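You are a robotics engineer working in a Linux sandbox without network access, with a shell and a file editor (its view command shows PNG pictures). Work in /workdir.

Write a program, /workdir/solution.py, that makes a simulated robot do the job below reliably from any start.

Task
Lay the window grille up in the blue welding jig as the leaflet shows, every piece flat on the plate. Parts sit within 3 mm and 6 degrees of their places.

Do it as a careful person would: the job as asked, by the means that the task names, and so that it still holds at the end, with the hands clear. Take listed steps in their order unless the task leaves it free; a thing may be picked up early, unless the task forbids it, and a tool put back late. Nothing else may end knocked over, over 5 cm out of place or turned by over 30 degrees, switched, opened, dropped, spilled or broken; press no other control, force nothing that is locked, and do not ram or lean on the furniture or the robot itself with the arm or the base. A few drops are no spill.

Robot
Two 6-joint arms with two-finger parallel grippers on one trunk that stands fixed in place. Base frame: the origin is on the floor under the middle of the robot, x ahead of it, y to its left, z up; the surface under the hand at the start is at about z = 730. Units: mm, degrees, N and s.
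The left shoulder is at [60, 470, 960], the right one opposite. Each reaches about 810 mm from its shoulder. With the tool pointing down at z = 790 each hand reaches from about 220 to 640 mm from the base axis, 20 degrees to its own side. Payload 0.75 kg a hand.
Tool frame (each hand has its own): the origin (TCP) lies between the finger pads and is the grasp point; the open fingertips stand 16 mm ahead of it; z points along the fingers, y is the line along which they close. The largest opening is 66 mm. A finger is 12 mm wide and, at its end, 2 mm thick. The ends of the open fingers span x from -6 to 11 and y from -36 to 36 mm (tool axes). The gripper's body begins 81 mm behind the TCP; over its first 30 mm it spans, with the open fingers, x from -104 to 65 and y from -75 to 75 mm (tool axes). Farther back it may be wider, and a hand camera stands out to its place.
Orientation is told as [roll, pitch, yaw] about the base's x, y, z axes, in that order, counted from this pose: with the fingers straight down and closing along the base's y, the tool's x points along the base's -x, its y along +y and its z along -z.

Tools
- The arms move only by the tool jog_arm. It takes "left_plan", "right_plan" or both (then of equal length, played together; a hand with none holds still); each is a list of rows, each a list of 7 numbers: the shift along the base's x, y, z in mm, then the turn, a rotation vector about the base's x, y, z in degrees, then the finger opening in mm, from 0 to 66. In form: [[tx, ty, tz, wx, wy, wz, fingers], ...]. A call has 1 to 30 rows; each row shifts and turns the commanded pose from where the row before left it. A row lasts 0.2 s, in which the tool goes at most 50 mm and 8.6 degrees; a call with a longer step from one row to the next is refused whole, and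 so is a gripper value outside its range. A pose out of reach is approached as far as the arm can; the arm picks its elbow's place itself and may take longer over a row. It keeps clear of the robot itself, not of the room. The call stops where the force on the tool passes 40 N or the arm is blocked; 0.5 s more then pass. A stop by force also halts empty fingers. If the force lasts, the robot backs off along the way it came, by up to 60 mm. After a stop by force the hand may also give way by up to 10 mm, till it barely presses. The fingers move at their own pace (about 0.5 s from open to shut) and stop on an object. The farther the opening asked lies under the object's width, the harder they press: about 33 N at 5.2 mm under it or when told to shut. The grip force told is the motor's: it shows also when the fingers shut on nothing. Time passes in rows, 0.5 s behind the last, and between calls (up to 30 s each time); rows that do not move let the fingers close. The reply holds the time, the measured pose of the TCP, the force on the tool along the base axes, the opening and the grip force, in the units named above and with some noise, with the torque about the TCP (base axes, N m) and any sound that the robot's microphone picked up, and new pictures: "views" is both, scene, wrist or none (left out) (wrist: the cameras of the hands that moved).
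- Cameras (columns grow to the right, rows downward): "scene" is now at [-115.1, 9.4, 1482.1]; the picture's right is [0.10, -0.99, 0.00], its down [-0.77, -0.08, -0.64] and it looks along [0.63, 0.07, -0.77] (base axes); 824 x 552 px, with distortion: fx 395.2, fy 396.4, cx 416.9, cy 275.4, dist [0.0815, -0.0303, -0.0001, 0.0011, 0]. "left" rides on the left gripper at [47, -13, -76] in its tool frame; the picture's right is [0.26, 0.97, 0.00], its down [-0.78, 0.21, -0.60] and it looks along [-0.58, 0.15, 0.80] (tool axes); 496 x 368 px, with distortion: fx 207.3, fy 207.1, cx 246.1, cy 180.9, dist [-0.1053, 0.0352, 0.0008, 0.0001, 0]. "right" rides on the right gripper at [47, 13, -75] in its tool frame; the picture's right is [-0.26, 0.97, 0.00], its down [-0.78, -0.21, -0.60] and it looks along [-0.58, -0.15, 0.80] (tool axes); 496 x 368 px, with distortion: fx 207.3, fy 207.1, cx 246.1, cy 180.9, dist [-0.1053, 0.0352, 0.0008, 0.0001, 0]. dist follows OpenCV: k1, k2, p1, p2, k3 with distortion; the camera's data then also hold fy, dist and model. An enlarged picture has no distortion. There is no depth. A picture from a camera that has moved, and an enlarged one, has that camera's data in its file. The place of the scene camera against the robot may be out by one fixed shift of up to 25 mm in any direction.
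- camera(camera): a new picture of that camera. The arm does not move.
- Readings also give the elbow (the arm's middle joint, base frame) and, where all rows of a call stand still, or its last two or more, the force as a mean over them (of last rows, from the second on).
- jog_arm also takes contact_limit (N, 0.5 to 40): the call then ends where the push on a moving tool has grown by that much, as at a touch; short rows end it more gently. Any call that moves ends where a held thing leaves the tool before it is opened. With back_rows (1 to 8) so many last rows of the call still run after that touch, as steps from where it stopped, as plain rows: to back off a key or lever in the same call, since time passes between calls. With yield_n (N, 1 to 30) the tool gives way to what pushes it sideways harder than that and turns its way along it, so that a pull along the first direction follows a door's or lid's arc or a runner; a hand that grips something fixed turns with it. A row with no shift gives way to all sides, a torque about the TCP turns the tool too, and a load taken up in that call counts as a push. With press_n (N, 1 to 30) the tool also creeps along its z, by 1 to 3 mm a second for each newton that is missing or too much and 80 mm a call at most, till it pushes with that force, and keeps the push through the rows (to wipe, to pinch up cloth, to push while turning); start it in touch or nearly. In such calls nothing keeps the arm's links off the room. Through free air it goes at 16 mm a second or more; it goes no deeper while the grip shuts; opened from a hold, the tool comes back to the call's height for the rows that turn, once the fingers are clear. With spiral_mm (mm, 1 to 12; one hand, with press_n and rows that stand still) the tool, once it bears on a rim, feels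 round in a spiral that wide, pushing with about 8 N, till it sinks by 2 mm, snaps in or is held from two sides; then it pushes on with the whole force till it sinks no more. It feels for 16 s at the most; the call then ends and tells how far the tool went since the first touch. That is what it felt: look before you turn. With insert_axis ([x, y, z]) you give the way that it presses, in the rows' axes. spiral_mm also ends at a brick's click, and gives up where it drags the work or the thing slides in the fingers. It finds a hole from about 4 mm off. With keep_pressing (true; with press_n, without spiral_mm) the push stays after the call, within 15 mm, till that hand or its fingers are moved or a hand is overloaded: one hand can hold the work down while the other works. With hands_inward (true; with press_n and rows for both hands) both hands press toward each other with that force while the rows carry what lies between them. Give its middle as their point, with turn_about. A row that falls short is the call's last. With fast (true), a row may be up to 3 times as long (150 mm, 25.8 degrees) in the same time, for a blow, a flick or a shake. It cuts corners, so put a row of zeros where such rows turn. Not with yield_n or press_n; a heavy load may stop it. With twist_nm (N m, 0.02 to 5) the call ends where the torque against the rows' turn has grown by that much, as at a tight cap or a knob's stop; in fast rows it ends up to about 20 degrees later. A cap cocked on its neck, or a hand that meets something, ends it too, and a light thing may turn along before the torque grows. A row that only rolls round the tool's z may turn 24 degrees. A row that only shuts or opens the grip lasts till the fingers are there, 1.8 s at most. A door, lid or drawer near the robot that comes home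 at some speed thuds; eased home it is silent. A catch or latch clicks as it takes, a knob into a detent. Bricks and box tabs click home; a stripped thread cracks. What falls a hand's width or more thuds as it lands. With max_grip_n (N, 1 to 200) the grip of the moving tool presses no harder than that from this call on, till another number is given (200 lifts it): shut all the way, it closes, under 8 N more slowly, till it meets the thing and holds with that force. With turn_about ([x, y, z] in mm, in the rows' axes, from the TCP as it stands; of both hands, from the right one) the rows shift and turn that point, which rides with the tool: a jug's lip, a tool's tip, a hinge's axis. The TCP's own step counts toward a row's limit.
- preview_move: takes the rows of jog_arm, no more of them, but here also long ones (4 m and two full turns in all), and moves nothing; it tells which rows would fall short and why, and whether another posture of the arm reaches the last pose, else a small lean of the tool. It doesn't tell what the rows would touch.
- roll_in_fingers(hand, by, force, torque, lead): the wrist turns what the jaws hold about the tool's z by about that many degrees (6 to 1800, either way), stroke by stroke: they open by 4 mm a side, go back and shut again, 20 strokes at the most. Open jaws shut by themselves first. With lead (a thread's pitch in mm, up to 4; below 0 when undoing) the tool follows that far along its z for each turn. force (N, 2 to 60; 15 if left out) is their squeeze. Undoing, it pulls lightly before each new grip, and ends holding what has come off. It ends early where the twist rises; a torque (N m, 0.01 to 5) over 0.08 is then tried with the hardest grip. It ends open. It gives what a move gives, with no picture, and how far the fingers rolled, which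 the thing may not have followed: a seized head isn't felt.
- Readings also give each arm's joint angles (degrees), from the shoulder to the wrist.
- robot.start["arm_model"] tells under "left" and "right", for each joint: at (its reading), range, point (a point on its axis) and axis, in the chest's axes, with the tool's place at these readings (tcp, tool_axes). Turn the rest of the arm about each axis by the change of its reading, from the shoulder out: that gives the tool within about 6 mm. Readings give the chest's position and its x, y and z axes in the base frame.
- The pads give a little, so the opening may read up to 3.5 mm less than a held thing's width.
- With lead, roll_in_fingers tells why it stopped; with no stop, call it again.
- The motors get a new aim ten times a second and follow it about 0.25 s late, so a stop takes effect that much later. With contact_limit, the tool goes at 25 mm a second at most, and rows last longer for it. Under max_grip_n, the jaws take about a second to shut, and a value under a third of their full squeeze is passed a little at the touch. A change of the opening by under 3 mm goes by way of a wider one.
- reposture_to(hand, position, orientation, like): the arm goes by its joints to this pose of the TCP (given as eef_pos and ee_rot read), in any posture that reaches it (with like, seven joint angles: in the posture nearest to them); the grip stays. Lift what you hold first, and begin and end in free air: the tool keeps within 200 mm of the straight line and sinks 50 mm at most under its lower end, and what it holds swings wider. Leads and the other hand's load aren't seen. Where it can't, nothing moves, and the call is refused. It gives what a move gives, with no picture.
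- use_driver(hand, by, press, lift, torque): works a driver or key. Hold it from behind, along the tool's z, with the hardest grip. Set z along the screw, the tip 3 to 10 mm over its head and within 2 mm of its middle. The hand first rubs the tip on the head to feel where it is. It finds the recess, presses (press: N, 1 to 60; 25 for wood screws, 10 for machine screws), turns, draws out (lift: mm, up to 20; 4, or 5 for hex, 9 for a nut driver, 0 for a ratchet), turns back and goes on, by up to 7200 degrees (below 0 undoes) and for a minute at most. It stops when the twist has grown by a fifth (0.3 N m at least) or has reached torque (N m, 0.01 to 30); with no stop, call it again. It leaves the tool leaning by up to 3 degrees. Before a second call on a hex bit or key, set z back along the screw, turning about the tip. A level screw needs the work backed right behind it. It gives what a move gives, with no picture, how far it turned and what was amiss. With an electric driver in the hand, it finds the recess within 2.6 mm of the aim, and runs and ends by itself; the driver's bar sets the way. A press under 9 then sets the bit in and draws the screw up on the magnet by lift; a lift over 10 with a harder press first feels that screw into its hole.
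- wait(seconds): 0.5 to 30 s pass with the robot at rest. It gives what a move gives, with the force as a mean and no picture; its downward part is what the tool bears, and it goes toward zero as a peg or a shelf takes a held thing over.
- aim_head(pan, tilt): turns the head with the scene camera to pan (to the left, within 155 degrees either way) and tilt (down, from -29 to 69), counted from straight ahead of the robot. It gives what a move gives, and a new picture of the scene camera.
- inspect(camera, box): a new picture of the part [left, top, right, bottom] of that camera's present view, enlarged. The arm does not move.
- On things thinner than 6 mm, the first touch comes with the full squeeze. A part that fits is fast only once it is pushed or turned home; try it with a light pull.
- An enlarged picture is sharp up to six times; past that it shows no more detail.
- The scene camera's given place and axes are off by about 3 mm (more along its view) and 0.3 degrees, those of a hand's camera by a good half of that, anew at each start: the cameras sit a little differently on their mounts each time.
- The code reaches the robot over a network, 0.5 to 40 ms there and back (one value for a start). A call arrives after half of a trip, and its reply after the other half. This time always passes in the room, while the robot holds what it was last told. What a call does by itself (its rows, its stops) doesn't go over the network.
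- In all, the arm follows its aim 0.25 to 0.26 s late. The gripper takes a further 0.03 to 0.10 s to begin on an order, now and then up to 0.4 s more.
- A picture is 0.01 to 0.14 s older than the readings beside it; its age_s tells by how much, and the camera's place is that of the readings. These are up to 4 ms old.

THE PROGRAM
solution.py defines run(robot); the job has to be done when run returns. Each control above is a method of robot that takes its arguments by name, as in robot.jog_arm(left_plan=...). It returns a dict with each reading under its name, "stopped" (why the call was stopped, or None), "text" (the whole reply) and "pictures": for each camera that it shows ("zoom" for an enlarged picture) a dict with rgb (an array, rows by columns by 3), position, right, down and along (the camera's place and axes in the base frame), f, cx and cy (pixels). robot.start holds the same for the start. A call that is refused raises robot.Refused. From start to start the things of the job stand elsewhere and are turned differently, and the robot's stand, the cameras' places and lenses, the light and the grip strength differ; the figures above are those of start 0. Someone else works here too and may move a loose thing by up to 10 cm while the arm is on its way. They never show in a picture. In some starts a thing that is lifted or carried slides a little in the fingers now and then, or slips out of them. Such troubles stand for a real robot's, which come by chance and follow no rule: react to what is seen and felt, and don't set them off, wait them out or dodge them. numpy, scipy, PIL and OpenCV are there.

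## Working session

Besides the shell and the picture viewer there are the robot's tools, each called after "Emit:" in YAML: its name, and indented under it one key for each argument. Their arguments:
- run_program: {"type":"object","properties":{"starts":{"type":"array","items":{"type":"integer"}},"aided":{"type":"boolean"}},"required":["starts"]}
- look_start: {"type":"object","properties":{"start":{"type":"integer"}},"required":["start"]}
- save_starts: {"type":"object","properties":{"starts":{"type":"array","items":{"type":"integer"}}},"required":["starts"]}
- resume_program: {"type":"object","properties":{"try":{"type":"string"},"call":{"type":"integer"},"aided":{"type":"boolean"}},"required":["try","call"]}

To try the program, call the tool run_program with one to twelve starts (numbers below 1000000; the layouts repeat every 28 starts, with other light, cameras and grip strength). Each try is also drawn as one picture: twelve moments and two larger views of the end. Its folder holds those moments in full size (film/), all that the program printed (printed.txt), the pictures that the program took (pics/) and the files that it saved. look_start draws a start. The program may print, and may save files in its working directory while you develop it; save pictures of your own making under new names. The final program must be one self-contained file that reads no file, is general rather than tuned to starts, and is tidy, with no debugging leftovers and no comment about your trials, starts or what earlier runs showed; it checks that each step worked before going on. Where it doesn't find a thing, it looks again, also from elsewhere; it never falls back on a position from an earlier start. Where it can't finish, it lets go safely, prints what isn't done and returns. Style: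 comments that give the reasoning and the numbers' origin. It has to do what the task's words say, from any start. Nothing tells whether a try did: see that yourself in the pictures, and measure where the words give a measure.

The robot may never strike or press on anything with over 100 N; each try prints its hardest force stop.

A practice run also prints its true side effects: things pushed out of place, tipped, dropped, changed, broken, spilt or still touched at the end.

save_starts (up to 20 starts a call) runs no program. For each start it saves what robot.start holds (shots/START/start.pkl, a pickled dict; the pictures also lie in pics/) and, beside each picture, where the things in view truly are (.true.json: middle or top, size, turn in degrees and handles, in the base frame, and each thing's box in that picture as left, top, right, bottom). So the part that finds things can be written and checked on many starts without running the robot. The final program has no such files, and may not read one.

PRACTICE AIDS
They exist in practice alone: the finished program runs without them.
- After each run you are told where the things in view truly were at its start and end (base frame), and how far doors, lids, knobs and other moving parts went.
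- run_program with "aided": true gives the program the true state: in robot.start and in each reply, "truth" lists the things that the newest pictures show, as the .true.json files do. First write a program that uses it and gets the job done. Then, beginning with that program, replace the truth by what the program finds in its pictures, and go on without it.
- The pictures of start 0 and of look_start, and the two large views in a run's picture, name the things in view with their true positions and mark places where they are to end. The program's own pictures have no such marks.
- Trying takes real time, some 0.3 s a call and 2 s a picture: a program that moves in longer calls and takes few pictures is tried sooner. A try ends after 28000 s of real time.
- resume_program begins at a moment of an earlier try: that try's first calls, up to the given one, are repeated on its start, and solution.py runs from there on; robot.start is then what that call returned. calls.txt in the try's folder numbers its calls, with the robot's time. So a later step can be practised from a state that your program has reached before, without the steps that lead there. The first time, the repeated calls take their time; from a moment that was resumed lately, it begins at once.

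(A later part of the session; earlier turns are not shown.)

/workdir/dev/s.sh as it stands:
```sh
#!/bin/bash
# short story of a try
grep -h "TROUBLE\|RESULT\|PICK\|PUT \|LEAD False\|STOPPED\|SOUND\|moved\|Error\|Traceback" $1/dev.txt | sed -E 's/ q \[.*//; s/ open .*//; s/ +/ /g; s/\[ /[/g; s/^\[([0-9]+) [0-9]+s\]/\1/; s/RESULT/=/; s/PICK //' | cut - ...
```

```bash
cd /workdir; wc -l src/*; cat src/60_job.py
```

```text
    77 src/10_geometry.py
   155 src/20_shapes.py
    66 src/30_kinematics.py
   262 src/40_vision.py
   250 src/45_finding.py
   287 src/50_arm.py
   335 src/55_planning.py
   698 src/60_job.py
  2130 total


# ----------------------------------------------------------------------------------------------
# The job.
# ----------------------------------------------------------------------------------------------

PARKING = {side: shift(300, np.sign(shoulder[1]) * 520, 1050) @ DOWN for side, shoulder in SHOULDERS.items()}
# How far a part may lie from where it should in the hand: along, across and up, in mm and degrees.
HELD, LOOSELY_HELD = (1.5, 0.8, 1.5, 2, 3, 1), (2, 2, 2, 8, 5, 3)
ON_BOARD = spread((1, 1, 0.01), (0.01, 0.01, 0.25))      # doubt of the jig between two looks
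IN_SLOT = spread((1, 1, 0.2), (0.2, 0.2, 1.5))           # doubt of a part that lies in its slot
JIG_BOX = corners((-145, 145), (-125, 125), (-SLAB, 50))


def footprint(points, margin):
    """The outline from above of some points, widened by a margin."""
    return cv2.convexHull((points[:, None, :2] + ellipse(margin, margin, 12)).reshape(-1, 2).astype(np.float32))


def meets(outline, kind, pose):
    return cv2.intersectConvexConvex(outline, footprint(carry(pose, kind.shape.points), 0.1))[0] > 0


class Job:
    def __init__(self, robot):
        self.robot, self.parts = robot, []
        self.doubtful = []                   # parts that the last survey had to find anew
        self.arms = [Arm(robot, side) for side in SHOULDERS]
        self.head = self.jig = self.board = self.home = None
        self.checked = False                 # whether the whole bench was looked at since the last move

    # ---- What is known

    @property
    def safe_z(self):
        """The top of a filled jig, and 30 mm for the sag of an arm on its way."""
        return self.jig[2, 3] + 50

    def lying(self):
        return [part for part in self.parts if all(arm.part is not part for arm in self.arms)]

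    def ground(self, but=None):
        return Ground(self.jig, self.board, [part for part in self.lying() if part is not but])

    def things(self, but=None):
        """The jig and the parts that lie about, for what they hide."""
        return placed(JIG, self.jig) + [(part.kind.shape, part.pose) for part in self.lying() if part is not but]

    def on_jig(self, part):
        local = carry(inv(self.jig), part.pose[:3, 3])
        return abs(local[0]) < 145 and abs(local[1]) < 125 and local[2] > 5

    def empty_slots(self):
        return [slot for slot in SLOTS if not any(slot.holds(self.jig, part) for part in self.lying())]

    def loose_parts(self):
        return [part for part in self.lying() if not any(slot.holds(self.jig, part) for slot in SLOTS)]

    def jig_body(self):
        """The jig with all that lies in it, in its own frame."""
        return JIG + [(part.kind.shape, inv(self.jig) @ part.pose) for part in self.lying() if self.on_jig(part)]

    def jig_is_at(self, pose):
        for part in [part for part in self.lying() if self.on_jig(part)]:
            part.pose = pose @ inv(self.jig) @ part.pose
        self.jig = pose

    # ---- Looking

    def park(self, but=None):
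        """Takes the arms out of each other's way and out of the scene camera's view."""
        for arm in self.arms:
            if arm is not but and norm(gap(arm.reading, PARKING[arm.side])[:3]) > 40:
                arm.travel(arm.truly(joints(arm.side, PARKING[arm.side])), self.safe_z + 10)

    def find_bench(self):
        for arm in self.arms:
            arm.take_command(PARKING[arm.side])
        for pan, tilt_down in ((0, 50), (0, 44), (8, 54), (-8, 47)):
            self.head = Head(self.robot, pan, tilt_down)
            view = self.head.survey()
            bench = find_bench(view, TABLE_Z)
            if bench is not None:
                self.jig, self.board = bench
                self.head.pose, self.home = view.pose, self.jig
                return view
        raise Trouble("the jig is nowhere to be seen")

    def calibrate(self, arm):
        """Shows an arm the jig from postures as unlike each other as can be, well above everything."""
        count, to_side = 3000, np.sign(SHOULDERS[arm.side][1])
        places = RANDOM.uniform((330, 0, 110), (600, 380, 190), (count, 3)) * (1, to_side, 1) + (0, 0, self.jig[2, 3])
        tools = flat_poses(*places.T, RANDOM.uniform(-180, 180, count)) @ DOWN
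        tools[:, :3, :3] = (Rotation.from_rotvec(RANDOM.uniform(-25, 25, (count, 3)), degrees=True).as_matrix()
                            @ tools[:, :3, :3])
        sight = carry(inv(tools @ arm.mount), self.jig[None, :3, 3])[:, 0]
        q = arm.solve(tools)
        good = (unit(sight) @ unit(np.array([0, -0.25, 1])) > 0.9) & (norm(sight, axis=1) < 380) & (leeway(q) > 10)
        tools, q = tools[good], q[good] * (3, 3, 2, 1.5, 1.5, 0.7)
        self.park(but=arm)
        learnt = 0
        for _ in range(3):
            chosen = [RANDOM.integers(len(q))]
            while len(chosen) < 6:
                chosen.append(np.argmax(norm(q[:, None] - q[chosen], axis=2).min(1)))
            shots = []
            for i in sorted(chosen, key=lambda i: q[i, 5]):
                arm.travel(tools[i], self.safe_z + 30)
                shots.append((arm.picture(), arm.q))
            arm.fit_mount([picture for picture, _ in shots])
            learnt += sum(arm.learn(arm.view(*shot), JIG, self.jig) is not None for shot in shots)
            if learnt >= 5:
                arm.calibrated = True
                return
        raise Trouble("the %s hand's camera does not find the jig" % arm.side)

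    def missing(self):
        return {kind: kind.count - sum(part.kind is kind for part in self.parts) for kind in KINDS}

    def survey(self, view=None):
        """Looks at the whole bench: checks what is known and searches for what is missing or doubtful."""
        self.park()
        wide, self.checked = view or self.head.survey(), True
        self.refind_jig(wide)
        close = self.head.look(carry(self.jig, JIG_BOX), [])
        loose, self.doubtful, fits = self.loose_parts(), [], {}
        for part in self.parts:
            view = wide if part in loose else close
            view.cover = self.things(but=part)
            fit = fits[part] = Fit(part.kind.body, part.pose, spread((1.5, 1.5, 0.3), (0.1, 0.1, 1.5)), [view])
            # A part in its place is half hidden, and the hand's camera has measured it better.
            if not part.sure or fit.support < (0.6 if part in loose else 0.4) or norm(gap(part.pose, fit.pose)[:2]) > 3:
                self.doubtful.append(part)
            elif part in loose:
                part.pose = fit.pose
            elif part.kind.is_mitred and not any(slot.holds(self.jig, Part(part.kind, fit.pose)) for slot in SLOTS):
                part.judged = False          # one mitre may have pushed another along
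        self.parts = [part for part in self.parts if part not in self.doubtful]
        # What slips over the jig may fall into a slot, where a search would easily pass it over.
        close.cover = self.things()
        for slot in self.empty_slots():
            fit = Fit(slot.kind.body, self.jig @ slot.place, IN_SLOT, [close])
            if fit.support > 0.6 and self.adopt([(slot.kind, fit)], {slot.kind: 1}) and self.missing()[slot.kind] < 0:
                self.parts.remove(min((part for part in self.parts if part in loose and part.kind is slot.kind),
                                      key=lambda part: fits[part].support))
        wide.cover, close.cover = [], []
        wide.mute_bare()
        # First the bench round the jig. What is still missing then may lie on the jig, on another part or on its edge.
        self.search(wide, 5, [(part.kind, fits[part]) for part in self.doubtful])
        self.search(wide, 5)
        self.search(close)
        self.search(wide, on_edge=True)

    def adopt(self, options, wanted):
        """Takes the best sightings for parts. What has been tried four times in vain is likely no part at all."""
        taken = self.parts + [part for part in self.doubtful if part.failures > 3]
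        found = [Part(kind, pose) for kind, pose in chosen(options, wanted, [(part.kind, part.pose) for part in taken])]
        for part in found:
            part.failures = max([0] + [old.failures for old in self.doubtful
                                       if overlap(part.kind, part.pose, old.kind, old.pose)])
        self.parts += found
        return found

    def search(self, view, margin=-200, options=(), on_edge=False):
        """Searches a view for the missing parts, leaving out the jig and a margin round it."""
        wanted, ground, cover = self.missing(), self.ground(), view.cover
        if not any(wanted.values()):
            return

        def region(pixels):
            spots = view.at_height(pixels, self.jig[2, 3])
            off_jig = (abs(carry(inv(self.jig), spots))[:, :2] > (145 + margin, 125 + margin)).any(1)
            return off_jig & (abs(spots[:, :2] - (560, self.board[1, 3])) < (340, 595)).all(1)

        for body, pose in [(BOARD, self.board), (JIG, self.jig)] + [(part.kind.body, part.pose) for part in self.parts]:
            view.mute(body, pose)
        view.cover, options = cover + self.things(), list(options)
        for kind in [kind for kind in KINDS if wanted[kind]]:
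            rolls = [0] + [90, -90] * kind.is_mitred + ([45, -45] if kind.is_tube else [90]) * on_edge
            options += [(kind, fit) for fit in sightings(view, kind, ground, region, rolls)]
        view.cover = cover
        self.adopt(options, wanted)

    def search_by_hand(self, kind):
        """Looks for a missing part from elsewhere: with the hands' cameras, from 230 mm over the bench."""
        self.checked = False
        for arm in self.arms:
            self.park(but=arm)
            for x, y in ((330, 60), (330, 330), (480, 480), (520, 300), (480, 100)):
                if self.missing()[kind]:
                    spot = shift(x, y * np.sign(SHOULDERS[arm.side][1]), self.jig[2, 3] + 210)
                    arm.travel(spot @ turn(y=-30) @ DOWN, self.safe_z)
                    view = arm.look()
                    view.mute_bare()
                    self.search(view, on_edge=True)
        if self.missing()[kind]:
            raise Trouble("a %s is nowhere to be seen" % kind.name)

    def refind_jig(self, view):
        body = self.jig_body()
        fit = Fit(body, self.jig, ON_BOARD, [view])
        if fit.support < 0.55:
            fit = max([fit] + [Fit(body, self.jig, k * ON_BOARD, [view]) for k in (5, 12)], key=worth)
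        rough = rough_jig(view, self.jig[2, 3]) if fit.support < 0.5 else None
        if rough is not None:
            # It has been moved far. Which end is which follows from the smaller turn.
            yaw = heading(self.jig) + (heading(rough) - heading(self.jig) + 45) % 90 - 45
            fit = max([Fit(body, shift(*rough[:2, 3], self.jig[2, 3]) @ turn(z=angle), 8 * ON_BOARD, [view])
                       for angle in (yaw, heading(self.jig))], key=worth)
        if fit.support < 0.5:
            raise Trouble("the jig is not where it was")
        self.jig_is_at(fit.pose)

    def look_at_jig(self, arm, step_aside=False):
        """A view from the hand and one from the scene camera, and the jig as the arm sees it.

        The scene camera is set by the jig too, so that all of this agrees with the arm's own errors.
        """
        hand = arm.look()
        load = [] if arm.part is None else placed(arm.part.kind.body, arm.pose @ inv(arm.grasp))
        if step_aside:
            self.park()
        scene = self.head.look(carry(self.jig, JIG_BOX), arm.body() + load)
        self.refind_jig(scene)
        hand.cover += load
        jig = arm.learn(hand, self.jig_body(), self.jig)
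        jig = self.jig if jig is None else jig
        scene.pose = jig @ inv(self.jig) @ scene.pose
        hand.cover = placed(finger_body(arm.width), arm.truly(hand.q)) + placed(self.jig_body(), jig)
        scene.cover = arm.body() + placed(self.jig_body(), jig)
        return jig, [hand, scene]

    def measure_grasp(self, arm, views, doubts):
        """Where the part truly lies in the hand; it may have turned as the fingers shut, or slid since."""
        tool = arm.pose
        guess, fits = tool @ inv(arm.grasp), []
        level = turn(z=heading(tool @ turn(z=90)) - 90)             # y is across the fingers and z up
        level = level @ turn(x=np.degrees(np.arcsin(tool[2, 1])))
        for wider in (1, 2.5, 5):
            doubt = spread(np.multiply(doubts[:3], (wider, 1, wider)), wider * np.array(doubts[3:]), level)
            fits.append(Fit(arm.part.kind.body, guess, about_point(doubt, carry(tool, TIP), guess), views))
            fit = max(fits, key=worth)
            if fit.support > 0.65:
                break
        if fit.support < 0.5:
            raise Trouble("the %s does not show in the hand" % arm.part.kind.name)
        arm.part.pose = arm.part.kind.upright(fit.pose)
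        arm.grasp = inv(arm.part.pose) @ tool

    # ---- Taking up and putting down

    def approach(self, arm, part, tool, opening):
        """Brings a hand over a pose by a part, and gives that pose as the hand's camera corrects it."""
        grasp = inv(part.pose) @ tool
        self.park(but=arm)
        arm.opening = round(float(opening), 1)
        arm.travel(shift(z=32) @ tool, self.safe_z)
        # Someone may have moved the part meanwhile. The hand's camera sees little of a tube's ends.
        others = self.things(but=part)
        if part.kind.is_tube:
            scene = self.head.look(carry(part.pose, part.kind.shape.points * (1.3, 1, 1)), arm.body() + others)
            near, far = (Fit(part.kind.body, part.pose, spread((along, 3, 1), (0.3, 0.3, 1.5), part.frame), [scene])
                         for along in (3, 20))
            if near.support < max(0.5, far.support - 0.08):
                raise Trouble("the %s is not where it was" % part.kind.name)
            part.pose = near.pose
        hand = arm.look()
        hand.cover += others
        doubt = spread((1, 3, 2), (1, 1, 1.5), part.frame) if part.kind.is_tube else spread((3, 3, 2), (2, 2, 4))
        fit = Fit(part.kind.body, part.pose, doubt, [hand])
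        if fit.support < (0.4 if part.kind.is_tube else 0.5):
            raise Trouble("the %s is not under the hand" % part.kind.name)
        arm.home_in(fit.pose @ grasp, 20)
        return fit.pose @ grasp

    def pick(self, arm, part, number, tool):
        grasps, grasp = GRASPS[part.kind], inv(part.pose) @ tool
        tool = self.approach(arm, part, tool, grasps.openings[number])
        # A rolled hand is pressed on the floor, so that its lower finger stays down while it shuts.
        arm.sink(shift(z=-8 * grasps.rolled[number]) @ tool)
        if arm.miss(tool)[2] < -3:
            arm.slide(tool, pace=3)                                # far out, the shoulder often sticks
< truncated lines 292-409 >
...lse:
            arm.slide(*tools[1:], pace=3)
        inside = False
        for tries_left in (4, 3, 2, 1, 0):
            jig, local = self.in_hand(arm)
            inside, lack = slot.misfit(np.eye(4), local)[2] < slot.depth + 1.5 * inside, gap(local, way[-1])
            astray = slot.free * (slot.free @ lack[:3])
            if inside and norm(astray) < 1 or not tries_left:
                return inside
            if inside:
                lack = np.r_[astray[:2], min(lack[2], 0), 0, 0, 0]
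            elif arm.pressing() < 2:
                lack[3:5] = 0                # nothing holds it up: the arm has stuck short
            else:
                # It has sat down on something. Slid over its place, it drops in as it passes. If it is
                # there already, its neighbours stand close and some newtons more will part them.
                across = gap(local, slot.place)[:2] - astray[:2]
                tight = norm(across) < 1 and arm.pressing() < 9
                lack = np.r_[astray[:2] + across + 1.5 * unit(across), -4 * tight, 0, 0, lack[5]]
            arm.slide(jig @ nudged(local, lack) @ arm.grasp, pace=2)

    def lay(self, arm, slot, way):
        part = arm.part
        for _ in range(3):
            if self.lead_in(arm, slot, way):
                break
        else:
            raise Trouble("the %s does not go into its place" % part.kind.name)
        self.release(arm, 12 if part.kind.is_tube else 7)
        arm.rise(self.jig[2, 3] + 42)
        self.judge(arm, part, slot)
        off, _, proud = slot.misfit(self.jig, part.pose)
        if part.kind is HOOP and 1.5 < off < 5 and proud < 3:
            self.snug(arm, slot)
            self.judge(arm, part, slot)

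    def snug(self, arm, slot):
        """A hoop may hop 3 mm toward the square as it drops. The fingertips push it back to the frame from inside."""
        place, outward = carry(self.jig, slot.place[:3, 3]), self.jig[:3, 1] * np.sign(slot.place[1, 3])
        tool = shift(*(place + (0, 0, 3) - carry(arm.pose, TIP))) @ arm.pose
        blades = Ground.blades(tool[None], HOOK)[0] - place
        room = 24 - (blades[blades[:, 2] < 11] @ outward).max()
        arm.fingers(HOOK)
        arm.sink(tool)
        arm.slide(shift(*(room + 2) * outward) @ tool, pace=3)
        arm.slide(tool, pace=3)
        arm.rise(self.jig[2, 3] + 42)
        arm.fingers(OPEN)

    def judge(self, arm, part, slot):
        """Measures a part that should lie in a slot, with the hand over it."""
        self.parts.remove(part)
        try:
            jig, views = self.look_at_jig(arm, step_aside=part.kind.is_tube)      # the hand hides much of a tube
        finally:
            self.parts.append(part)
        place = jig @ slot.place
        fits = [Fit(part.kind.body, place, IN_SLOT, views),
                Fit(part.kind.body, shift(z=5) @ place, spread((3, 3, 5), 3 if part.kind.is_tube else 6), views)]
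        fit = fits[1] if fits[1].support > fits[0].support + 0.06 else fits[0]
        part.pose = part.kind.upright(self.jig @ inv(jig) @ fit.pose)
        if fit.support < 0.5:
            raise Trouble("the %s does not show in the jig" % part.kind.name)
        part.sure = part.judged = True
        if slot.holds(self.jig, part):
            part.failures = 0

    def look_closer(self, part, slot):
        """Takes a hand over a slot in which only the scene camera has seen a part so far."""
        over = shift(*carry(self.jig, slot.place[:3, 3] + (0, 0, 40)))
        tools = np.array([over @ turn(z=yaw) @ turn(y=-lean) @ DOWN @ shift(*-TIP) @ shift(z=-back)
                          for lean, back in ((0, 0), (15, 0), (30, 0), (45, 0), (45, 70)) for yaw in range(0, 360, 30)])
        costs = np.array([strain(arm.solve(tools)) + np.arange(len(tools)) // 12 for arm in self.arms])
        side, best = np.unravel_index(np.argmin(costs), costs.shape)
        arm = self.arms[side]
        part.failures, part.sure = part.failures + 1, False
        self.park(but=arm)
        arm.opening = OPEN
        arm.travel(tools[best], self.safe_z)
        self.judge(arm, part, slot)

    # ---- One part's next move

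    def transfer(self, arm, part, number, tool, slots, jig, keep_free):
        """Takes a part up and lays it in one of the slots, or else puts it down nearer to them."""
        self.pick(arm, part, number, tool)
        if GRASPS[part.kind].plain[number] and not part.on_side and not keep_free:
            cost, slot, way = self.best_way(arm, slots)
            if cost < RELAY + 2:
                self.lay(arm, slot, way)
                return
        self.put_down(arm, slots, jig, keep_free)
        part.failures -= 1
        self.survey()

    def rake(self, arm, part, start, end):
        """Draws a part nearer with the shut fingertips."""
        behind = self.approach(arm, part, start, HOOK)
        arm.sink(behind)
        arm.slide(behind @ inv(start) @ end)
        arm.rise(self.safe_z)
        self.survey()

    def advance(self, parts, jig, keep_free=(), make_room=True):
        """Moves the part that is easiest to get into its slot with the jig there: into the slot, or nearer
        to it. If outlines are to be kept free, it is only put down outside them."""
        ground, options, kind = self.ground(), [], parts[0].kind
        slots = [slot for slot in self.empty_slots() if slot.kind is kind]
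        for arm in self.arms:
            onward = self.onward_costs(arm, kind, [] if keep_free else slots, jig)
            for part in parts:
                # To be set on its edge, a tube must not be held deep.
                later = RELAY + 5 * (GRASPS[kind].depths > 10) if part.on_side else onward
                cost, *grasp = best_pick(arm, part, ground, later + (np.inf if part.on_edge else 0))
                options.append((cost, part, partial(self.transfer, arm, part, *grasp, slots, jig, keep_free)))
                if cost > RELAY + RAKE:
                    cost, *rake = best_rake(arm, part, ground, self.ground(but=part), later)
                    options.append((cost, part, partial(self.rake, arm, part, *rake)))
        cost, part, move = min(options, key=lambda option: option[0] + 3 * option[1].failures)
        if np.isfinite(cost):
            part.failures, part.sure, part.judged, self.checked = part.failures + 1, False, False, False
            move()
            return
        # Its nearest neighbour may be what is in the way.
        outlines = [footprint(carry(part.pose, kind.shape.points), margin) for margin in (5, 20, 50, 90)]
        near = [other for outline in outlines for other in self.loose_parts()
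                if other is not part and meets(outline, other.kind, other.pose)]
        if not (make_room and near):
            raise Trouble("no hand can get at a %s" % kind.name)
        self.advance(near[:1], jig, [*keep_free, outlines[-1], footprint(carry(self.jig, PLATE.points), 20)], False)

    # ---- Moving the jig

    def work_pose(self):
        """Square before the robot, with the far tube's place at x = 515, the most that the arms reach."""
        yaw = 90 * round(heading(self.jig) / 90)
        return shift(515 - (90 if yaw % 180 else 108), np.clip(self.jig[1, 3], -12, 12), self.jig[2, 3]) @ turn(z=yaw)

    def in_the_way(self, goal):
        """The parts that the jig would run into, or come too near for the fingers; and the room it needs."""
        there = carry(goal, PLATE.points)
        swept = np.r_[there, carry(self.jig, PLATE.points)]
        outlines = [footprint(swept, 3), footprint(there, 16)]
        parts = [part for part in self.lying()
                 if not self.on_jig(part) and any(meets(outline, part.kind, part.pose) for outline in outlines)]
        return parts, [footprint(swept, 12), footprint(there, 26)]

    def block_grasp(self, arm, goal):
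        """The tool's pose on the jig, in the jig's frame: astride the nearest block on the arm's side.

        The block is held by its ends and the hand leans outward, which keeps clear of a tube behind it.
        """
        to_side = np.sign(SHOULDERS[arm.side][1])
        places = [self.jig @ place for place in BLOCK_PLACES]
        block = min((place for place in places if abs(place[0, 0]) > 0.7), key=lambda p: p[0, 3] - to_side * p[1, 3])
        block = inv(self.jig) @ block @ turn(z=-90 * to_side * np.sign(block[0, 0]))
        grasps = np.array([block @ shift(-1.5, 0, 1.5 + 5 * np.sin(np.radians(lean))) @ turn(y=-lean) @ DOWN @ shift(*-TIP)
                           for lean in range(22, 46, 2)])
        costs = strain(arm.solve(self.jig @ grasps)) + strain(arm.solve(goal @ grasps)) + 0.15 * np.arange(len(grasps))
        if not np.isfinite(costs.min()):
            raise Trouble("the %s hand does not reach the jig" % arm.side)
        return grasps[np.argmin(costs)]

    def move_jig(self, goal):
        """Both hands slide the jig over the board."""
        grasps, self.checked = {arm: self.block_grasp(arm, goal) for arm in self.arms}, False
        for arm, grasp in grasps.items():
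            arm.opening = 50.0
            arm.travel(shift(z=40) @ self.jig @ grasp, self.safe_z)
            jig = arm.learn(arm.look(), self.jig_body(), self.jig)
            if jig is None:
                raise Trouble("the hand's camera does not show the jig")
            arm.home_in(jig @ grasp, 26)
            arm.sink(jig @ grasp)
            grasps[arm] = inv(self.jig) @ arm.pose
        for arm in self.arms:
            arm.fingers(0)
            if abs(arm.width - 35) > 4:
                raise Trouble("the fingers missed the jig's block")
        # The soft arms fall behind by the jig's drag, so they go on till it is there.
        for _ in range(4):
            way = gap(self.jig, goal)
            if norm(way[:2]) < 4 and abs(way[5]) < 1.5:
                break
            count = int(norm(way[:2]) / 7) + 2
            poses = scattered(self.jig, np.outer(np.arange(1, count + 1) / count, way))
            play({arm: arm.rows(arm.solve(poses @ grasp)) for arm, grasp in grasps.items()})
            was, now = (np.array([carry(pose, TIP) for pose in hands])[:, :2]
                        for hands in ([self.jig @ grasp for grasp in grasps.values()], [arm.pose for arm in grasps]))
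            angle = swing(was[0] - was[1], now[0] - now[1])
            self.jig_is_at(shift(*now.mean(0)) @ turn(z=angle) @ shift(*-was.mean(0)) @ self.jig)
        play({arm: arm.rows(np.tile(arm.q, (3, 1)), afresh=True) for arm in self.arms})        # lets the strain go
        for arm in self.arms:
            arm.fingers(50)
        for arm in self.arms:
            arm.rise(self.safe_z)

    # ---- The whole

    def stands_at(self, goal):
        way = gap(self.jig, goal)
        return norm(way[:2]) < 12 and abs(way[5]) < 4

    def bring_jig(self, goal):
        """One step toward having the jig at a pose. Tells whether it was there already."""
        if self.stands_at(goal):
            return True
        parts, room = self.in_the_way(goal)
        if parts:
            self.advance(parts[:1], goal, room)
        elif not self.checked:
            self.survey()
        else:
            self.move_jig(goal)
            self.survey()
        return False

    def step(self, laying):
        """Does the next thing that is needed, and tells whether none was. After laying, the jig goes back."""
        if self.jig is None:
            self.survey(self.find_bench())
        for arm in self.arms:
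            if not arm.calibrated:
                self.calibrate(arm)
        for slot, part in itertools.product(SLOTS, self.parts):
            if laying and slot.holds(self.jig, part) and not part.judged:
                self.look_closer(part, slot)
                return False
        slots = self.empty_slots()
        if not (slots and laying):
            if self.checked:
                return self.bring_jig(self.home)
            self.survey()
        elif self.bring_jig(self.work_pose()):
            parts = [part for part in self.loose_parts() if part.kind is slots[0].kind]
            strays = [part for part in self.loose_parts() if self.on_jig(part)]
            if len(strays) > 1 or strays and strays[0] not in parts:
                self.advance([max(strays, key=lambda part: part.pose[2, 3])], self.jig,
                             [footprint(carry(self.jig, PLATE.points), 20)])
            elif parts:
                self.advance(strays or parts, self.jig)
            else:
                self.search_by_hand(slots[0].kind)
        return False

    def let_go(self, arm):
        """Leaves an arm empty and above everything, whatever it was about."""
        if arm.part is None and arm.opening == 0:
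            arm.fingers(min(arm.width + 12, OPEN))
        arm.rise(self.safe_z)
        if arm.astray:
            arm.take_command(shift(z=20) @ arm.reading)
        if arm.part is not None and arm.width < 4:
            # Shut fingers may yet hold a ring's thin wall.
            try:
                self.measure_grasp(arm, [arm.look()], LOOSELY_HELD)
            except Trouble:
                arm.part = None
        if arm.part is not None:
            self.put_down(arm, [], self.jig, [footprint(carry(self.jig, PLATE.points), 20)])

    def work(self):
        """Takes step after step. After trouble it lets go, looks at the bench and goes on from there.

        Clearing the jig's way and relaying a part take a dozen steps at the most, so after 25 steps
        with no part laid there is little hope, and it only tries to put the jig back.
        """
        tidy, most_laid, idle = True, 0, 0
        while idle < 35:
            try:
                if not tidy and self.jig is not None:
                    for arm in self.arms:
                        self.let_go(arm)
                    self.survey()
                tidy = True
                if self.step(laying=idle < 25):
                    return self.report()
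            except (Trouble, self.robot.Refused) as trouble:
                print("Trouble:", trouble)
                tidy = False
            laid = sum(part.judged and part not in self.loose_parts() for part in self.parts)
            most_laid, idle = max(most_laid, laid), 0 if laid > most_laid else idle + 1
        if self.jig is None:
            return print("Not done: nothing is laid, as the jig was not found.")
        for action in [partial(self.let_go, arm) for arm in self.arms * 2] + [self.park]:
            try:
                action()
            except (Trouble, self.robot.Refused) as trouble:
                print("Trouble:", trouble)
        self.report()

    def report(self):
        left = ["a %s is not in its place" % slot.kind.name for slot in self.empty_slots()]
        left += ["the jig is not back where it stood"] * (not self.stands_at(self.home))
        print("Not done: " + "; ".join(left) if left else "The grille is laid up.")


def run(robot):
    Job(robot).work()
```

```bash
cd /workdir; sed -n 290,411p src/60_job.py
```

```text
        arm.part, arm.grasp = part, grasp @ inv(grasps.poses[number]) @ grasps.shut[number] @ shift(-miss[0], 0, -miss[2])
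        arm.rise(self.safe_z)
        self.measure_grasp(arm, [arm.look()], HELD if grasps.plain[number] else LOOSELY_HELD)

    def release(self, arm, room):
        """Opens the hand by so much more than the pads give."""
        arm.fingers(min(arm.width + 2 + room, OPEN))
        arm.part.pose = arm.pose @ inv(arm.grasp)
        arm.part = None

    def put_down(self, arm, slots, jig, keep_free):
        """Lays the part, right way up, on a free spot from which it can best go on to one of these slots."""
        part, kind, ground = arm.part, arm.part.kind, self.ground()
        for outline in keep_free:
            ground.paint(outline[:, 0], self.jig[2, 3] + 5)
        spots, costs = free_spots(kind, ground, self.board, self.jig, 1500)
        on_side = kind.is_mitred and abs(arm.grasp[2, 1]) > 0.7
        holds = tipped_over(kind, arm.grasp) if on_side else arm.grasp[None]
        room = 6 if on_side else 12
        opening = arm.width + 2 + room
        # A part that is held so deep that the fingers would touch down first has to drop the rest.
        holds = shift(z=max(-8.5 - Ground.blades(holds, opening)[..., 2].min(), 0)) @ holds
        tools = spots @ holds[RANDOM.integers(len(holds), size=len(spots))]
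        # As a last resort the hand points straight down, however the part then hangs in it.
        hanging = DOWN @ inv(arm.grasp)
        plumb = turn(z=-heading(hanging)) @ shift(*-hanging[:3, 3]) @ DOWN
        tools[::10] = spots[::10] @ shift(z=-8.5 - arm.lowest(plumb)) @ plumb
        costs[::10] += 3 * RELAY
        # From a tube on its edge the hand is drawn out level, so that the upper finger pulls it over.
        aways = tools.copy()
        aways[:, :2, 3] -= 22 * on_side * unit(tools[:, :2, 2])
        costs += np.maximum(strain(arm.solve(tools)), strain(arm.solve(aways))) + abs(arm.solve(tools) - arm.q).max(1) / 150
        costs[~(ground.admits(tools, opening) & ground.admits(aways, opening))] = np.inf
        good = np.flatnonzero(np.isfinite(costs))
        if len(good) == 0:
            raise Trouble("there is no room to put the %s down" % kind.name)
        # If no arm can go straight on from a spot, the one nearer the middle is the better.
        onward, grasps = 2 * RELAY + norm(spots[good, :2, 3] - (380, 0), axis=1) / 40, GRASPS[kind]
        for other in self.arms:
            later = self.onward_costs(other, kind, slots, jig)
            for i in np.flatnonzero(later < RELAY):
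                picks = spots[good, None] @ (kind.spins[::3 if kind.is_round else 1] @ grasps.poses[i])
                onward = np.minimum(onward, strain(other.solve(picks)).min(1) + grasps.costs[i] + later[i])
        best = good[np.argmin(costs[good] + onward)]
        arm.travel(shift(z=22) @ tools[best], self.safe_z)
        # It may have slid on the way. Its lowest point decides how far the hand can come down.
        held = tools[best] @ inv(arm.grasp)
        self.measure_grasp(arm, [arm.look()], HELD)
        slid = [carry(pose, kind.shape.points)[:, 2].min() for pose in (held, tools[best] @ inv(arm.grasp))]
        goal = shift(z=np.clip(slid[0] - slid[1] - 1.5, 0, 10)) @ tools[best]
        arm.sink(goal)
        # Its edge has to bear on the floor before it is let go, or it would slide off the finger backward.
        # Far from the jig the arm may be 10 mm out in height, so it feels its way down.
        for _ in range(5 * on_side):
            goal = shift(z=-3.5) @ goal
            arm.slide(goal, pace=3)
            if arm.miss(goal)[2] < -2.5:
                break
        self.release(arm, room)
        part.pose = spots[best]
        if on_side:
            arm.slide(shift(*gap(tools[best], aways[best])[:2], -2) @ arm.pose, pace=3)
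        arm.rise(self.safe_z)

    def onward_costs(self, arm, kind, slots, jig):
        """For each grasp, what it costs to get the part from this hand into one of the slots."""
        grasps = GRASPS[kind]
        ground = Ground(jig, self.board, [Part(part.kind, jig @ inv(self.jig) @ part.pose)
                                          for part in self.lying() if part not in self.loose_parts()])
        costs = np.full(len(grasps.poses), RELAY)
        for slot in slots:
            laying = laying_costs(arm, slot, jig, grasps.poses[grasps.plain], ground, self.head.pose[:3, 3], 1)
            costs[grasps.plain] = np.minimum(costs[grasps.plain], laying.min((0, 1)))
        return costs

    # ---- Laying a part in the jig

    def best_way(self, arm, slots):
        """The cheapest way into a slot for the part as the hand holds it: cost, slot, row of poses."""
        ground, options = self.ground(), []
        for slot in slots:
            costs = laying_costs(arm, slot, self.jig, arm.grasp[None], ground, self.head.pose[:3, 3], 3.5)[..., 0]
            tools = self.jig @ slot.ways[:, 0] @ slot.kind.spins[:, None] @ arm.grasp
            costs += abs(arm.solve(tools) - arm.q).max(-1) / 300
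            spin, way = np.unravel_index(np.argmin(costs), costs.shape)
            options.append((costs[spin, way], slot, slot.ways[way] @ slot.kind.spins[spin]))
        return min(options, key=lambda option: option[0])

    def in_hand(self, arm):
        """Looks anew. Gives the jig as the arm sees it, and the held part's pose in the jig's frame."""
        jig, views = self.look_at_jig(arm)
        self.measure_grasp(arm, views, (2, 0.7, 1, 1, 2, 0.7))
        return jig, inv(jig) @ arm.part.pose

    def lead_in(self, arm, slot, way):
        """Leads the held part along its way and tells whether it has got in between its neighbours."""
        kind = slot.kind
        lift = 38 - carry(way[0], kind.shape.points)[:, 2].min() if kind.is_tube else 22
        arm.travel(self.jig @ shift(z=lift) @ way[0] @ arm.grasp, self.safe_z)
        jig, _ = self.in_hand(arm)
        tools = jig @ way @ arm.grasp
        arm.home_in(tools[0], lift - 13)
        arm.sink(tools[0])
        if kind is BAR:
            # Pins have next to no chamfer, so a bar is set right once more just over them.
            arm.slide(*tools[1:-1], pace=3)
            along = (jig @ slot.place)[:3, 0]
            last = shift(*-along * (along @ arm.miss(tools[-1])[:3])) @ tools[-1]
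            arm.home_in(last, 9.5)
            arm.slide(last, pace=3)
        else:
            arm.slide(*tools[1:], pace=3)
        inside = False
        for tries_left in (4, 3, 2, 1, 0):
            jig, local = self.in_hand(arm)
            inside, lack = slot.misfit(np.eye(4), local)[2] < slot.depth + 1.5 * inside, gap(local, way[-1])
            astray = slot.free * (slot.free @ lack[:3])
            if inside and norm(astray) < 1 or not tries_left:
                return inside
            if inside:
                lack = np.r_[astray[:2], min(lack[2], 0), 0, 0, 0]
            elif arm.pressing() < 2:
```

Emit:
run_program:
  starts: [84,85,87,90,92]

```text
start 84: the program ran to its end; ended at 1332 s after 817 calls; force stops 0; side effects: none; picture: runs/027_start84/film.png
truly, at the start (base frame, mm): welding jig middle [578.0, 10.0, 754.0], turned -90.0 degrees; long mitred tube middle [713.0, 346.0, 752.0], turned -98.0 degrees; long mitred tube middle [469.0, 375.0, 752.0], turned 89.0 degrees; short mitred tube middle [562.0, 340.0, 752.0], turned -91.0 degrees; short mitred tube middle [374.0, 232.0, 752.0], turned 61.0 degrees; square-cut tube middle [620.0, 307.0, 752.0], turned -90.0 degrees; square-cut tube middle [663.0, 359.0, 752.0], turned -89.0 degrees; round hoop middle [410.0, -357.0, 752.0], turned -23.0 degrees; round hoop middle [657.0, -373.0, 752.0], turned 86.0 degrees; round hoop middle [496.0, -428.0, 749.0], turned -14.0 degrees; round hoop middle [619.0, -453.0, 740.0], turned -22.0 degrees; brass square middle [381.0, 8.0, 752.0], turned -133.0 degrees; brass square middle [597.0, -243.0, 752.0], turned 115.0 degrees; brass oval middle [320.0, -95.0, 740.0], turned -29.0 degrees; brass oval middle [512.0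, -181.0, 752.0], turned 86.0 degrees; white job board middle [563.0, 10.0, 736.0], turned -90.0 degrees
truly, at the end (base frame, mm): welding jig middle [575.0, 8.0, 754.0], turned -90.0 degrees; long mitred tube middle [665.0, 7.0, 764.0], turned -90.0 degrees; long mitred tube middle [486.0, 10.0, 764.0], turned 90.0 degrees; short mitred tube middle [573.0, -101.0, 764.0], turned 180.0 degrees; short mitred tube middle [576.0, 117.0, 764.0], turned 0.0 degrees; square-cut tube middle [575.0, 45.0, 764.0], turned 180.0 degrees; square-cut tube middle [575.0, -28.0, 764.0], turned 0.0 degrees; round hoop middle [522.0, -65.0, 764.0], turned -23.0 degrees; round hoop middle [523.0, 82.0, 764.0], turned 130.0 degrees; round hoop middle [626.0, -66.0, 764.0], turned 63.0 degrees; round hoop middle [629.0, 81.0, 764.0], turned 101.0 degrees; brass square middle [577.0, 81.0, 764.0], turned -45.0 degrees; brass square middle [574.0, -65.0, 764.0], turned 133.0 degrees; brass oval middle [535.0, 8.0, 764.0], turned 89.0 degrees; brass oval middle [615.0, 8.0, 764.0], turned 90.0 degrees; cloth middle [402.0, -561.0, 741.0], its own corners [[429.0, -601.0, 731.0], [463.0, -502.0, 731.0], [326.0, -480.0, 731.0], [337.0, -621.0, 733.0]], 54% lying open
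Trouble: the arm was stopped: stopped in row 7 (left hand): the held thing left the tool; the commanded pose is now the measured one
Trouble: the square-cut tube does not show in the hand
Trouble: the arm was stopped: stopped in row 7 (left hand): the held thing left the tool; the commanded pose is now the measured one
Trouble: the brass square does not show in the hand
Trouble: the arm was stopped: stopped in row 10 (right hand): the held thing left the tool; the commanded pose is now the measured one
The grille is laid up.
calls 817 time 1330 real 1676

start 85: the program ran to its end; ended at 1304 s after 793 calls; force stops 0; side effects: none; picture: runs/027_start85/film.png
truly, at the start (base frame, mm): welding jig middle [578.0, -90.0, 754.0], turned -90.0 degrees; long mitred tube middle [697.0, 283.0, 752.0], turned -84.0 degrees; long mitred tube middle [463.0, 207.0, 752.0], turned -90.0 degrees; short mitred tube middle [372.0, 259.0, 752.0], turned -93.0 degrees; short mitred tube middle [413.0, 207.0, 752.0], turned -90.0 degrees; square-cut tube middle [620.0, 207.0, 752.0], turned -90.0 degrees; square-cut tube middle [506.0, 171.0, 752.0], turned 90.0 degrees; round hoop middle [386.0, -171.0, 752.0], turned 137.0 degrees; round hoop middle [586.0, -294.0, 752.0], turned -179.0 degrees; round hoop middle [712.0, -461.0, 752.0], turned 162.0 degrees; round hoop middle [620.0, -514.0, 752.0], turned -5.0 degrees; brass square middle [352.0, -303.0, 748.0], turned 179.0 degrees; brass square middle [323.0, -380.0, 740.0], turned 74.0 degrees; brass oval middle [324.0, -55.0, 740.0], turned -135.0 degrees; brass oval middle [409.0, -475.0, 752.0], turned -91.0 degrees; white job board middle [563.0, -90.0, 736.0], turned -90.0 degrees
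truly, at the end (base frame, mm): welding jig middle [577.0, -90.0, 754.0], turned -90.0 degrees; long mitred tube middle [666.0, -90.0, 764.0], turned -90.0 degrees; long mitred tube middle [488.0, -91.0, 764.0], turned 90.0 degrees; short mitred tube middle [577.0, -199.0, 764.0], turned -180.0 degrees; short mitred tube middle [577.0, 20.0, 764.0], turned 0.0 degrees; square-cut tube middle [577.0, -127.0, 764.0], turned 0.0 degrees; square-cut tube middle [577.0, -53.0, 764.0], turned 0.0 degrees; round hoop middle [524.0, -164.0, 764.0], turned 137.0 degrees; round hoop middle [630.0, -162.0, 764.0], turned -158.0 degrees; round hoop middle [630.0, -17.0, 764.0], turned -128.0 degrees; round hoop middle [525.0, -17.0, 764.0], turned 64.0 degrees; brass square middle [577.0, -17.0, 764.0], turned 45.0 degrees; brass square middle [578.0, -163.0, 764.0], turned 45.0 degrees; brass oval middle [538.0, -91.0, 764.0], turned -91.0 degrees; brass oval middle [617.0, -90.0, 764.0], turned 91.0 degrees; cloth middle [402.0, -661.0, 741.0], its own corners [[429.0, -701.0, 731.0], [463.0, -602.0, 731.0], [326.0, -580.0, 731.0], [337.0, -721.0, 733.0]], 54% lying open
Trouble: the long mitred tube is not where it was
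The grille is laid up.
calls 793 time 1302 real 1752

start 87: the program ran to its end; ended at 1180 s after 740 calls; force stops 0; side effects: none; picture: runs/027_start87/film.png
truly, at the start (base frame, mm): welding jig middle [578.0, 60.0, 754.0], turned -90.0 degrees; long mitred tube middle [673.0, 357.0, 752.0], turned -90.0 degrees; long mitred tube middle [327.0, 349.0, 746.0], turned -72.0 degrees; short mitred tube middle [560.0, 455.0, 752.0], turned 93.0 degrees; short mitred tube middle [493.0, 312.0, 752.0], turned -169.0 degrees; square-cut tube middle [614.0, 440.0, 752.0], turned 94.0 degrees; square-cut tube middle [483.0, 446.0, 752.0], turned 109.0 degrees; round hoop middle [350.0, -92.0, 748.0], turned 127.0 degrees; round hoop middle [621.0, -401.0, 740.0], turned 125.0 degrees; round hoop middle [718.0, -264.0, 752.0], turned -4.0 degrees; round hoop middle [431.0, -333.0, 752.0], turned -72.0 degrees; brass square middle [471.0, -237.0, 752.0], turned -167.0 degrees; brass square middle [351.0, -298.0, 748.0], turned -80.0 degrees; brass oval middle [389.0, 29.0, 752.0], turned 57.0 degrees; brass oval middle [513.0, -148.0, 752.0], turned 112.0 degrees; white job board middle [563.0, 60.0, 736.0], turned -90.0 degrees
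truly, at the end (base frame, mm): welding jig middle [577.0, 62.0, 754.0], turned -90.0 degrees; long mitred tube middle [667.0, 61.0, 764.0], turned -90.0 degrees; long mitred tube middle [489.0, 61.0, 764.0], turned 90.0 degrees; short mitred tube middle [578.0, -48.0, 764.0], turned 180.0 degrees; short mitred tube middle [578.0, 170.0, 764.0], turned 0.0 degrees; square-cut tube middle [578.0, 25.0, 764.0], turned 180.0 degrees; square-cut tube middle [578.0, 98.0, 764.0], turned 0.0 degrees; round hoop middle [631.0, -12.0, 764.0], turned 66.0 degrees; round hoop middle [526.0, 135.0, 764.0], turned 157.0 degrees; round hoop middle [631.0, 134.0, 764.0], turned 33.0 degrees; round hoop middle [525.0, -11.0, 764.0], turned -68.0 degrees; brass square middle [577.0, -12.0, 764.0], turned -134.0 degrees; brass square middle [578.0, 134.0, 764.0], turned 134.0 degrees; brass oval middle [539.0, 62.0, 764.0], turned -90.0 degrees; brass oval middle [617.0, 62.0, 764.0], turned 89.0 degrees; cloth middle [402.0, -511.0, 741.0], its own corners [[429.0, -551.0, 731.0], [463.0, -452.0, 731.0], [326.0, -430.0, 731.0], [337.0, -571.0, 733.0]], 54% lying open
Trouble: the arm was stopped: stopped in row 8 (left hand): the held thing left the tool; the commanded pose is now the measured one
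Trouble: the long mitred tube does not show in the hand
Trouble: the short mitred tube is not where it was
The grille is laid up.
calls 740 time 1178 real 1660

start 90: the program ran to its end; ended at 1335 s after 828 calls; force stops 0; side effects: none; picture: runs/027_start90/film.png
truly, at the start (base frame, mm): welding jig middle [578.0, -40.0, 754.0], turned -90.0 degrees; long mitred tube middle [735.0, 322.0, 752.0], turned 125.0 degrees; long mitred tube middle [463.0, 257.0, 752.0], turned -90.0 degrees; short mitred tube middle [568.0, 257.0, 752.0], turned -90.0 degrees; short mitred tube middle [345.0, 146.0, 750.0], turned -155.0 degrees; square-cut tube middle [622.0, 307.0, 752.0], turned -88.0 degrees; square-cut tube middle [414.0, 356.0, 752.0], turned -81.0 degrees; round hoop middle [351.0, -260.0, 748.0], turned -125.0 degrees; round hoop middle [335.0, -368.0, 740.0], turned 172.0 degrees; round hoop middle [622.0, -253.0, 752.0], turned -104.0 degrees; round hoop middle [624.0, -484.0, 748.0], turned -36.0 degrees; brass square middle [415.0, -384.0, 752.0], turned -8.0 degrees; brass square middle [534.0, -432.0, 752.0], turned -130.0 degrees; brass oval middle [314.0, -162.0, 740.0], turned -5.0 degrees; brass oval middle [743.0, -372.0, 752.0], turned -163.0 degrees; white job board middle [563.0, -40.0, 736.0], turned -90.0 degrees
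truly, at the end (base frame, mm): welding jig middle [577.0, -41.0, 754.0], turned -90.0 degrees; long mitred tube middle [666.0, -42.0, 764.0], turned -90.0 degrees; long mitred tube middle [487.0, -41.0, 764.0], turned 90.0 degrees; short mitred tube middle [576.0, -150.0, 764.0], turned 180.0 degrees; short mitred tube middle [576.0, 68.0, 764.0], turned 0.0 degrees; square-cut tube middle [575.0, -78.0, 764.0], turned 0.0 degrees; square-cut tube middle [576.0, -4.0, 764.0], turned 180.0 degrees; round hoop middle [628.0, -113.0, 764.0], turned 128.0 degrees; round hoop middle [524.0, -113.0, 764.0], turned -121.0 degrees; round hoop middle [630.0, 31.0, 764.0], turned -89.0 degrees; round hoop middle [524.0, 32.0, 764.0], turned 39.0 degrees; brass square middle [576.0, -114.0, 764.0], turned 45.0 degrees; brass square middle [576.0, 32.0, 764.0], turned -134.0 degrees; brass oval middle [537.0, -40.0, 764.0], turned 89.0 degrees; brass oval middle [616.0, -41.0, 764.0], turned -90.0 degrees; cloth middle [402.0, -611.0, 741.0], its own corners [[429.0, -651.0, 731.0], [463.0, -552.0, 731.0], [326.0, -530.0, 731.0], [337.0, -671.0, 733.0]], 54% lying open
Trouble: the long mitred tube is not where it was
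The grille is laid up.
calls 828 time 1333 real 1808

start 92: the program ran to its end; ended at 2092 s after 1016 calls; force stops 0; side effects: none; picture: runs/027_start92/film.png
truly, at the start (base frame, mm): welding jig middle [563.0, 24.0, 754.0], turned -2.0 degrees; long mitred tube middle [658.0, 364.0, 752.0], turned -92.0 degrees; long mitred tube middle [720.0, 340.0, 752.0], turned -96.0 degrees; short mitred tube middle [560.0, 390.0, 752.0], turned -90.0 degrees; short mitred tube middle [476.0, 300.0, 752.0], turned 63.0 degrees; square-cut tube middle [610.0, 367.0, 752.0], turned 85.0 degrees; square-cut tube middle [331.0, 240.0, 740.0], turned 94.0 degrees; round hoop middle [524.0, -429.0, 749.0], turned 129.0 degrees; round hoop middle [633.0, -463.0, 740.0], turned -37.0 degrees; round hoop middle [694.0, -371.0, 752.0], turned -167.0 degrees; round hoop middle [512.0, -185.0, 752.0], turned -24.0 degrees; brass square middle [627.0, -176.0, 752.0], turned 5.0 degrees; brass square middle [351.0, -208.0, 748.0], turned 82.0 degrees; brass oval middle [349.0, 80.0, 749.0], turned -70.0 degrees; brass oval middle [554.0, -283.0, 752.0], turned 48.0 degrees; white job board middle [563.0, 10.0, 736.0], turned -90.0 degrees
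truly, at the end (base frame, mm): welding jig middle [561.0, 24.0, 754.0], turned -2.0 degrees; long mitred tube middle [564.0, 113.0, 764.0], turned -2.0 degrees; long mitred tube middle [557.0, -65.0, 764.0], turned 178.0 degrees; short mitred tube middle [670.0, 19.0, 764.0], turned -92.0 degrees; short mitred tube middle [452.0, 28.0, 764.0], turned 88.0 degrees; square-cut tube middle [598.0, 23.0, 764.0], turned 88.0 degrees; square-cut tube middle [524.0, 25.0, 764.0], turned 88.0 degrees; round hoop middle [485.0, -26.0, 764.0], turned 137.0 degrees; round hoop middle [490.0, 79.0, 764.0], turned 43.0 degrees; round hoop middle [636.0, 74.0, 764.0], turned -100.0 degrees; round hoop middle [632.0, -32.0, 764.0], turned -19.0 degrees; brass square middle [634.0, 20.0, 764.0], turned 42.0 degrees; brass square middle [488.0, 27.0, 764.0], turned 42.0 degrees; brass oval middle [563.0, 63.0, 764.0], turned -2.0 degrees; brass oval middle [559.0, -16.0, 764.0], turned -3.0 degrees; cloth middle [402.0, -561.0, 741.0], its own corners [[429.0, -601.0, 731.0], [463.0, -502.0, 731.0], [326.0, -480.0, 731.0], [337.0, -621.0, 733.0]], 54% lying open
Trouble: a round hoop is nowhere to be seen
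Trouble: a round hoop is nowhere to be seen
Trouble: no hand can get at a round hoop
Trouble: a round hoop is nowhere to be seen
Trouble: a round hoop is nowhere to be seen
Trouble: no hand can get at a round hoop
Trouble: no hand can get at a round hoop
Trouble: a round hoop is nowhere to be seen
Trouble: no hand can get at a round hoop
Trouble: no hand can get at a round hoop
Trouble: a round hoop is nowhere to be seen
Trouble: a round hoop is nowhere to be seen
Trouble: no hand can get at a round hoop
Trouble: no hand can get at a round hoop
Trouble: no hand can get at a round hoop
Trouble: a round hoop is nowhere to be seen
Not done: a round hoop is not in its place
calls 1016 time 2090 real 2528
```

```bash
cd /workdir; dev/s.sh runs/027_start92 150 | tail -52
```

```text
114 PUT LONG(607,536,750 y-30 t0)
124 left LONG(606,536,750 y-31 t0) roll 0 lean 5 w20
156 = LONG BAD [3.2 0.1 -0.3] [3.1 0.8 -0.3]
156 left LONG(407,100,773 y-0 t0) roll 0 lean -0 w20
184 = LONG ok [1.3 0.2 -0.0] [1.2 0.3 -0.1]
184 RAKE left LONG(721,336,763 y-96 t0) slant 39 pull [-85.9 0.0] tip [-94.1 35.8 -0.8]
201 left LONG(680,334,763 y-75 t1) roll 0 lean -35 w20
220 PUT LONG(395,-28,774 y-0 t0)
230 right LONG(394,-31,774 y-0 t0) roll 0 lean 5 w20
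268 = LONG ok [0.7 0.1 0.0] [0.7 -0.1 -0.1]
268 left SHORT(478,295,762 y63 t0) roll 0 lean 5 w20
294 = SHORT ok [0.1 0.2 -0.1] [-0.1 -0.0 -0.2]
294 left SHORT(561,385,763 y-90 t0) roll 0 lean 25 w20
325 = SHORT ok [0.5 0.1 -0.2] [0.5 0.0 -0.3]
325 left BAR(333,235,750 y-86 t0) roll 0 lean 5 w20
352 = BAR ok [0.4 0.0 -0.2] [-0.3 0.2 -0.3]
352 left BAR(612,363,762 y-95 t0) roll 0 lean 10 w20
386 = BAR ok [0.3 0.2 -0.2] [0.2 0.2 -0.4]
386 right SQUARE(353,-213,759 y-98 t25) roll 0 lean 5 w38
413 = SQUARE ok [0.3 0.2 0.0] [-0.3 -0.0 -0.0]
413 right SQUARE(630,-181,762 y-175 t0) roll 0 lean -20 w38
435 = SQUARE ok [1.6 0.9 0.1] [0.9 1.4 0.1]
435 right HOOP(527,-435,759 y77 t23) roll 0 lean 5 w52
458 = HOOP ok [0.6 0.0 0.2] [0.5 0.4 0.1]
458 right HOOP(515,-190,762 y-22 t0) roll 0 lean 10 w52
486 = HOOP ok [0.2 0.0 0.3] [-0.0 0.2 0.2]
486 right HOOP(636,-468,750 y-127 t0) roll 0 lean 15 w52
512 = HOOP ok [0.3 0.0 0.2] [-0.3 -0.2 0.2]
512 right HOOP(697,-376,762 y4 t0) roll 0 lean -35 w52
536 SNUG [3.0 0.0 0.2]
545 = HOOP ok [1.7 0.0 1.3] [1.5 0.7 0.8]
545 left OVAL(416,316,762 y-91 t1) roll 0 lean 5 w52
573 = OVAL ok [1.9 0.9 1.0] [-0.7 1.8 -0.4]
573 right OVAL(557,-288,762 y-42 t1) roll 0 lean 5 w52
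603 = OVAL ok [0.6 0.6 1.0] [0.6 0.2 -0.2]
633 TROUBLE a round hoop is nowhere to be seen
663 TROUBLE a round hoop is nowhere to be seen
684 TROUBLE no hand can get at a round hoop
713 TROUBLE a round hoop is nowhere to be seen
742 TROUBLE a round hoop is nowhere to be seen
761 TROUBLE no hand can get at a round hoop
773 TROUBLE no hand can get at a round hoop
801 TROUBLE a round hoop is nowhere to be seen
822 TROUBLE no hand can get at a round hoop
834 TROUBLE no hand can get at a round hoop
862 TROUBLE a round hoop is nowhere to be seen
891 TROUBLE a round hoop is nowhere to be seen
921 TROUBLE no hand can get at a round hoop
933 TROUBLE no hand can get at a round hoop
944 TROUBLE no hand can get at a round hoop
972 TROUBLE a round hoop is nowhere to be seen
1005 moved [565.4 20.1 763.8 0.1 0.1 178.2]
```

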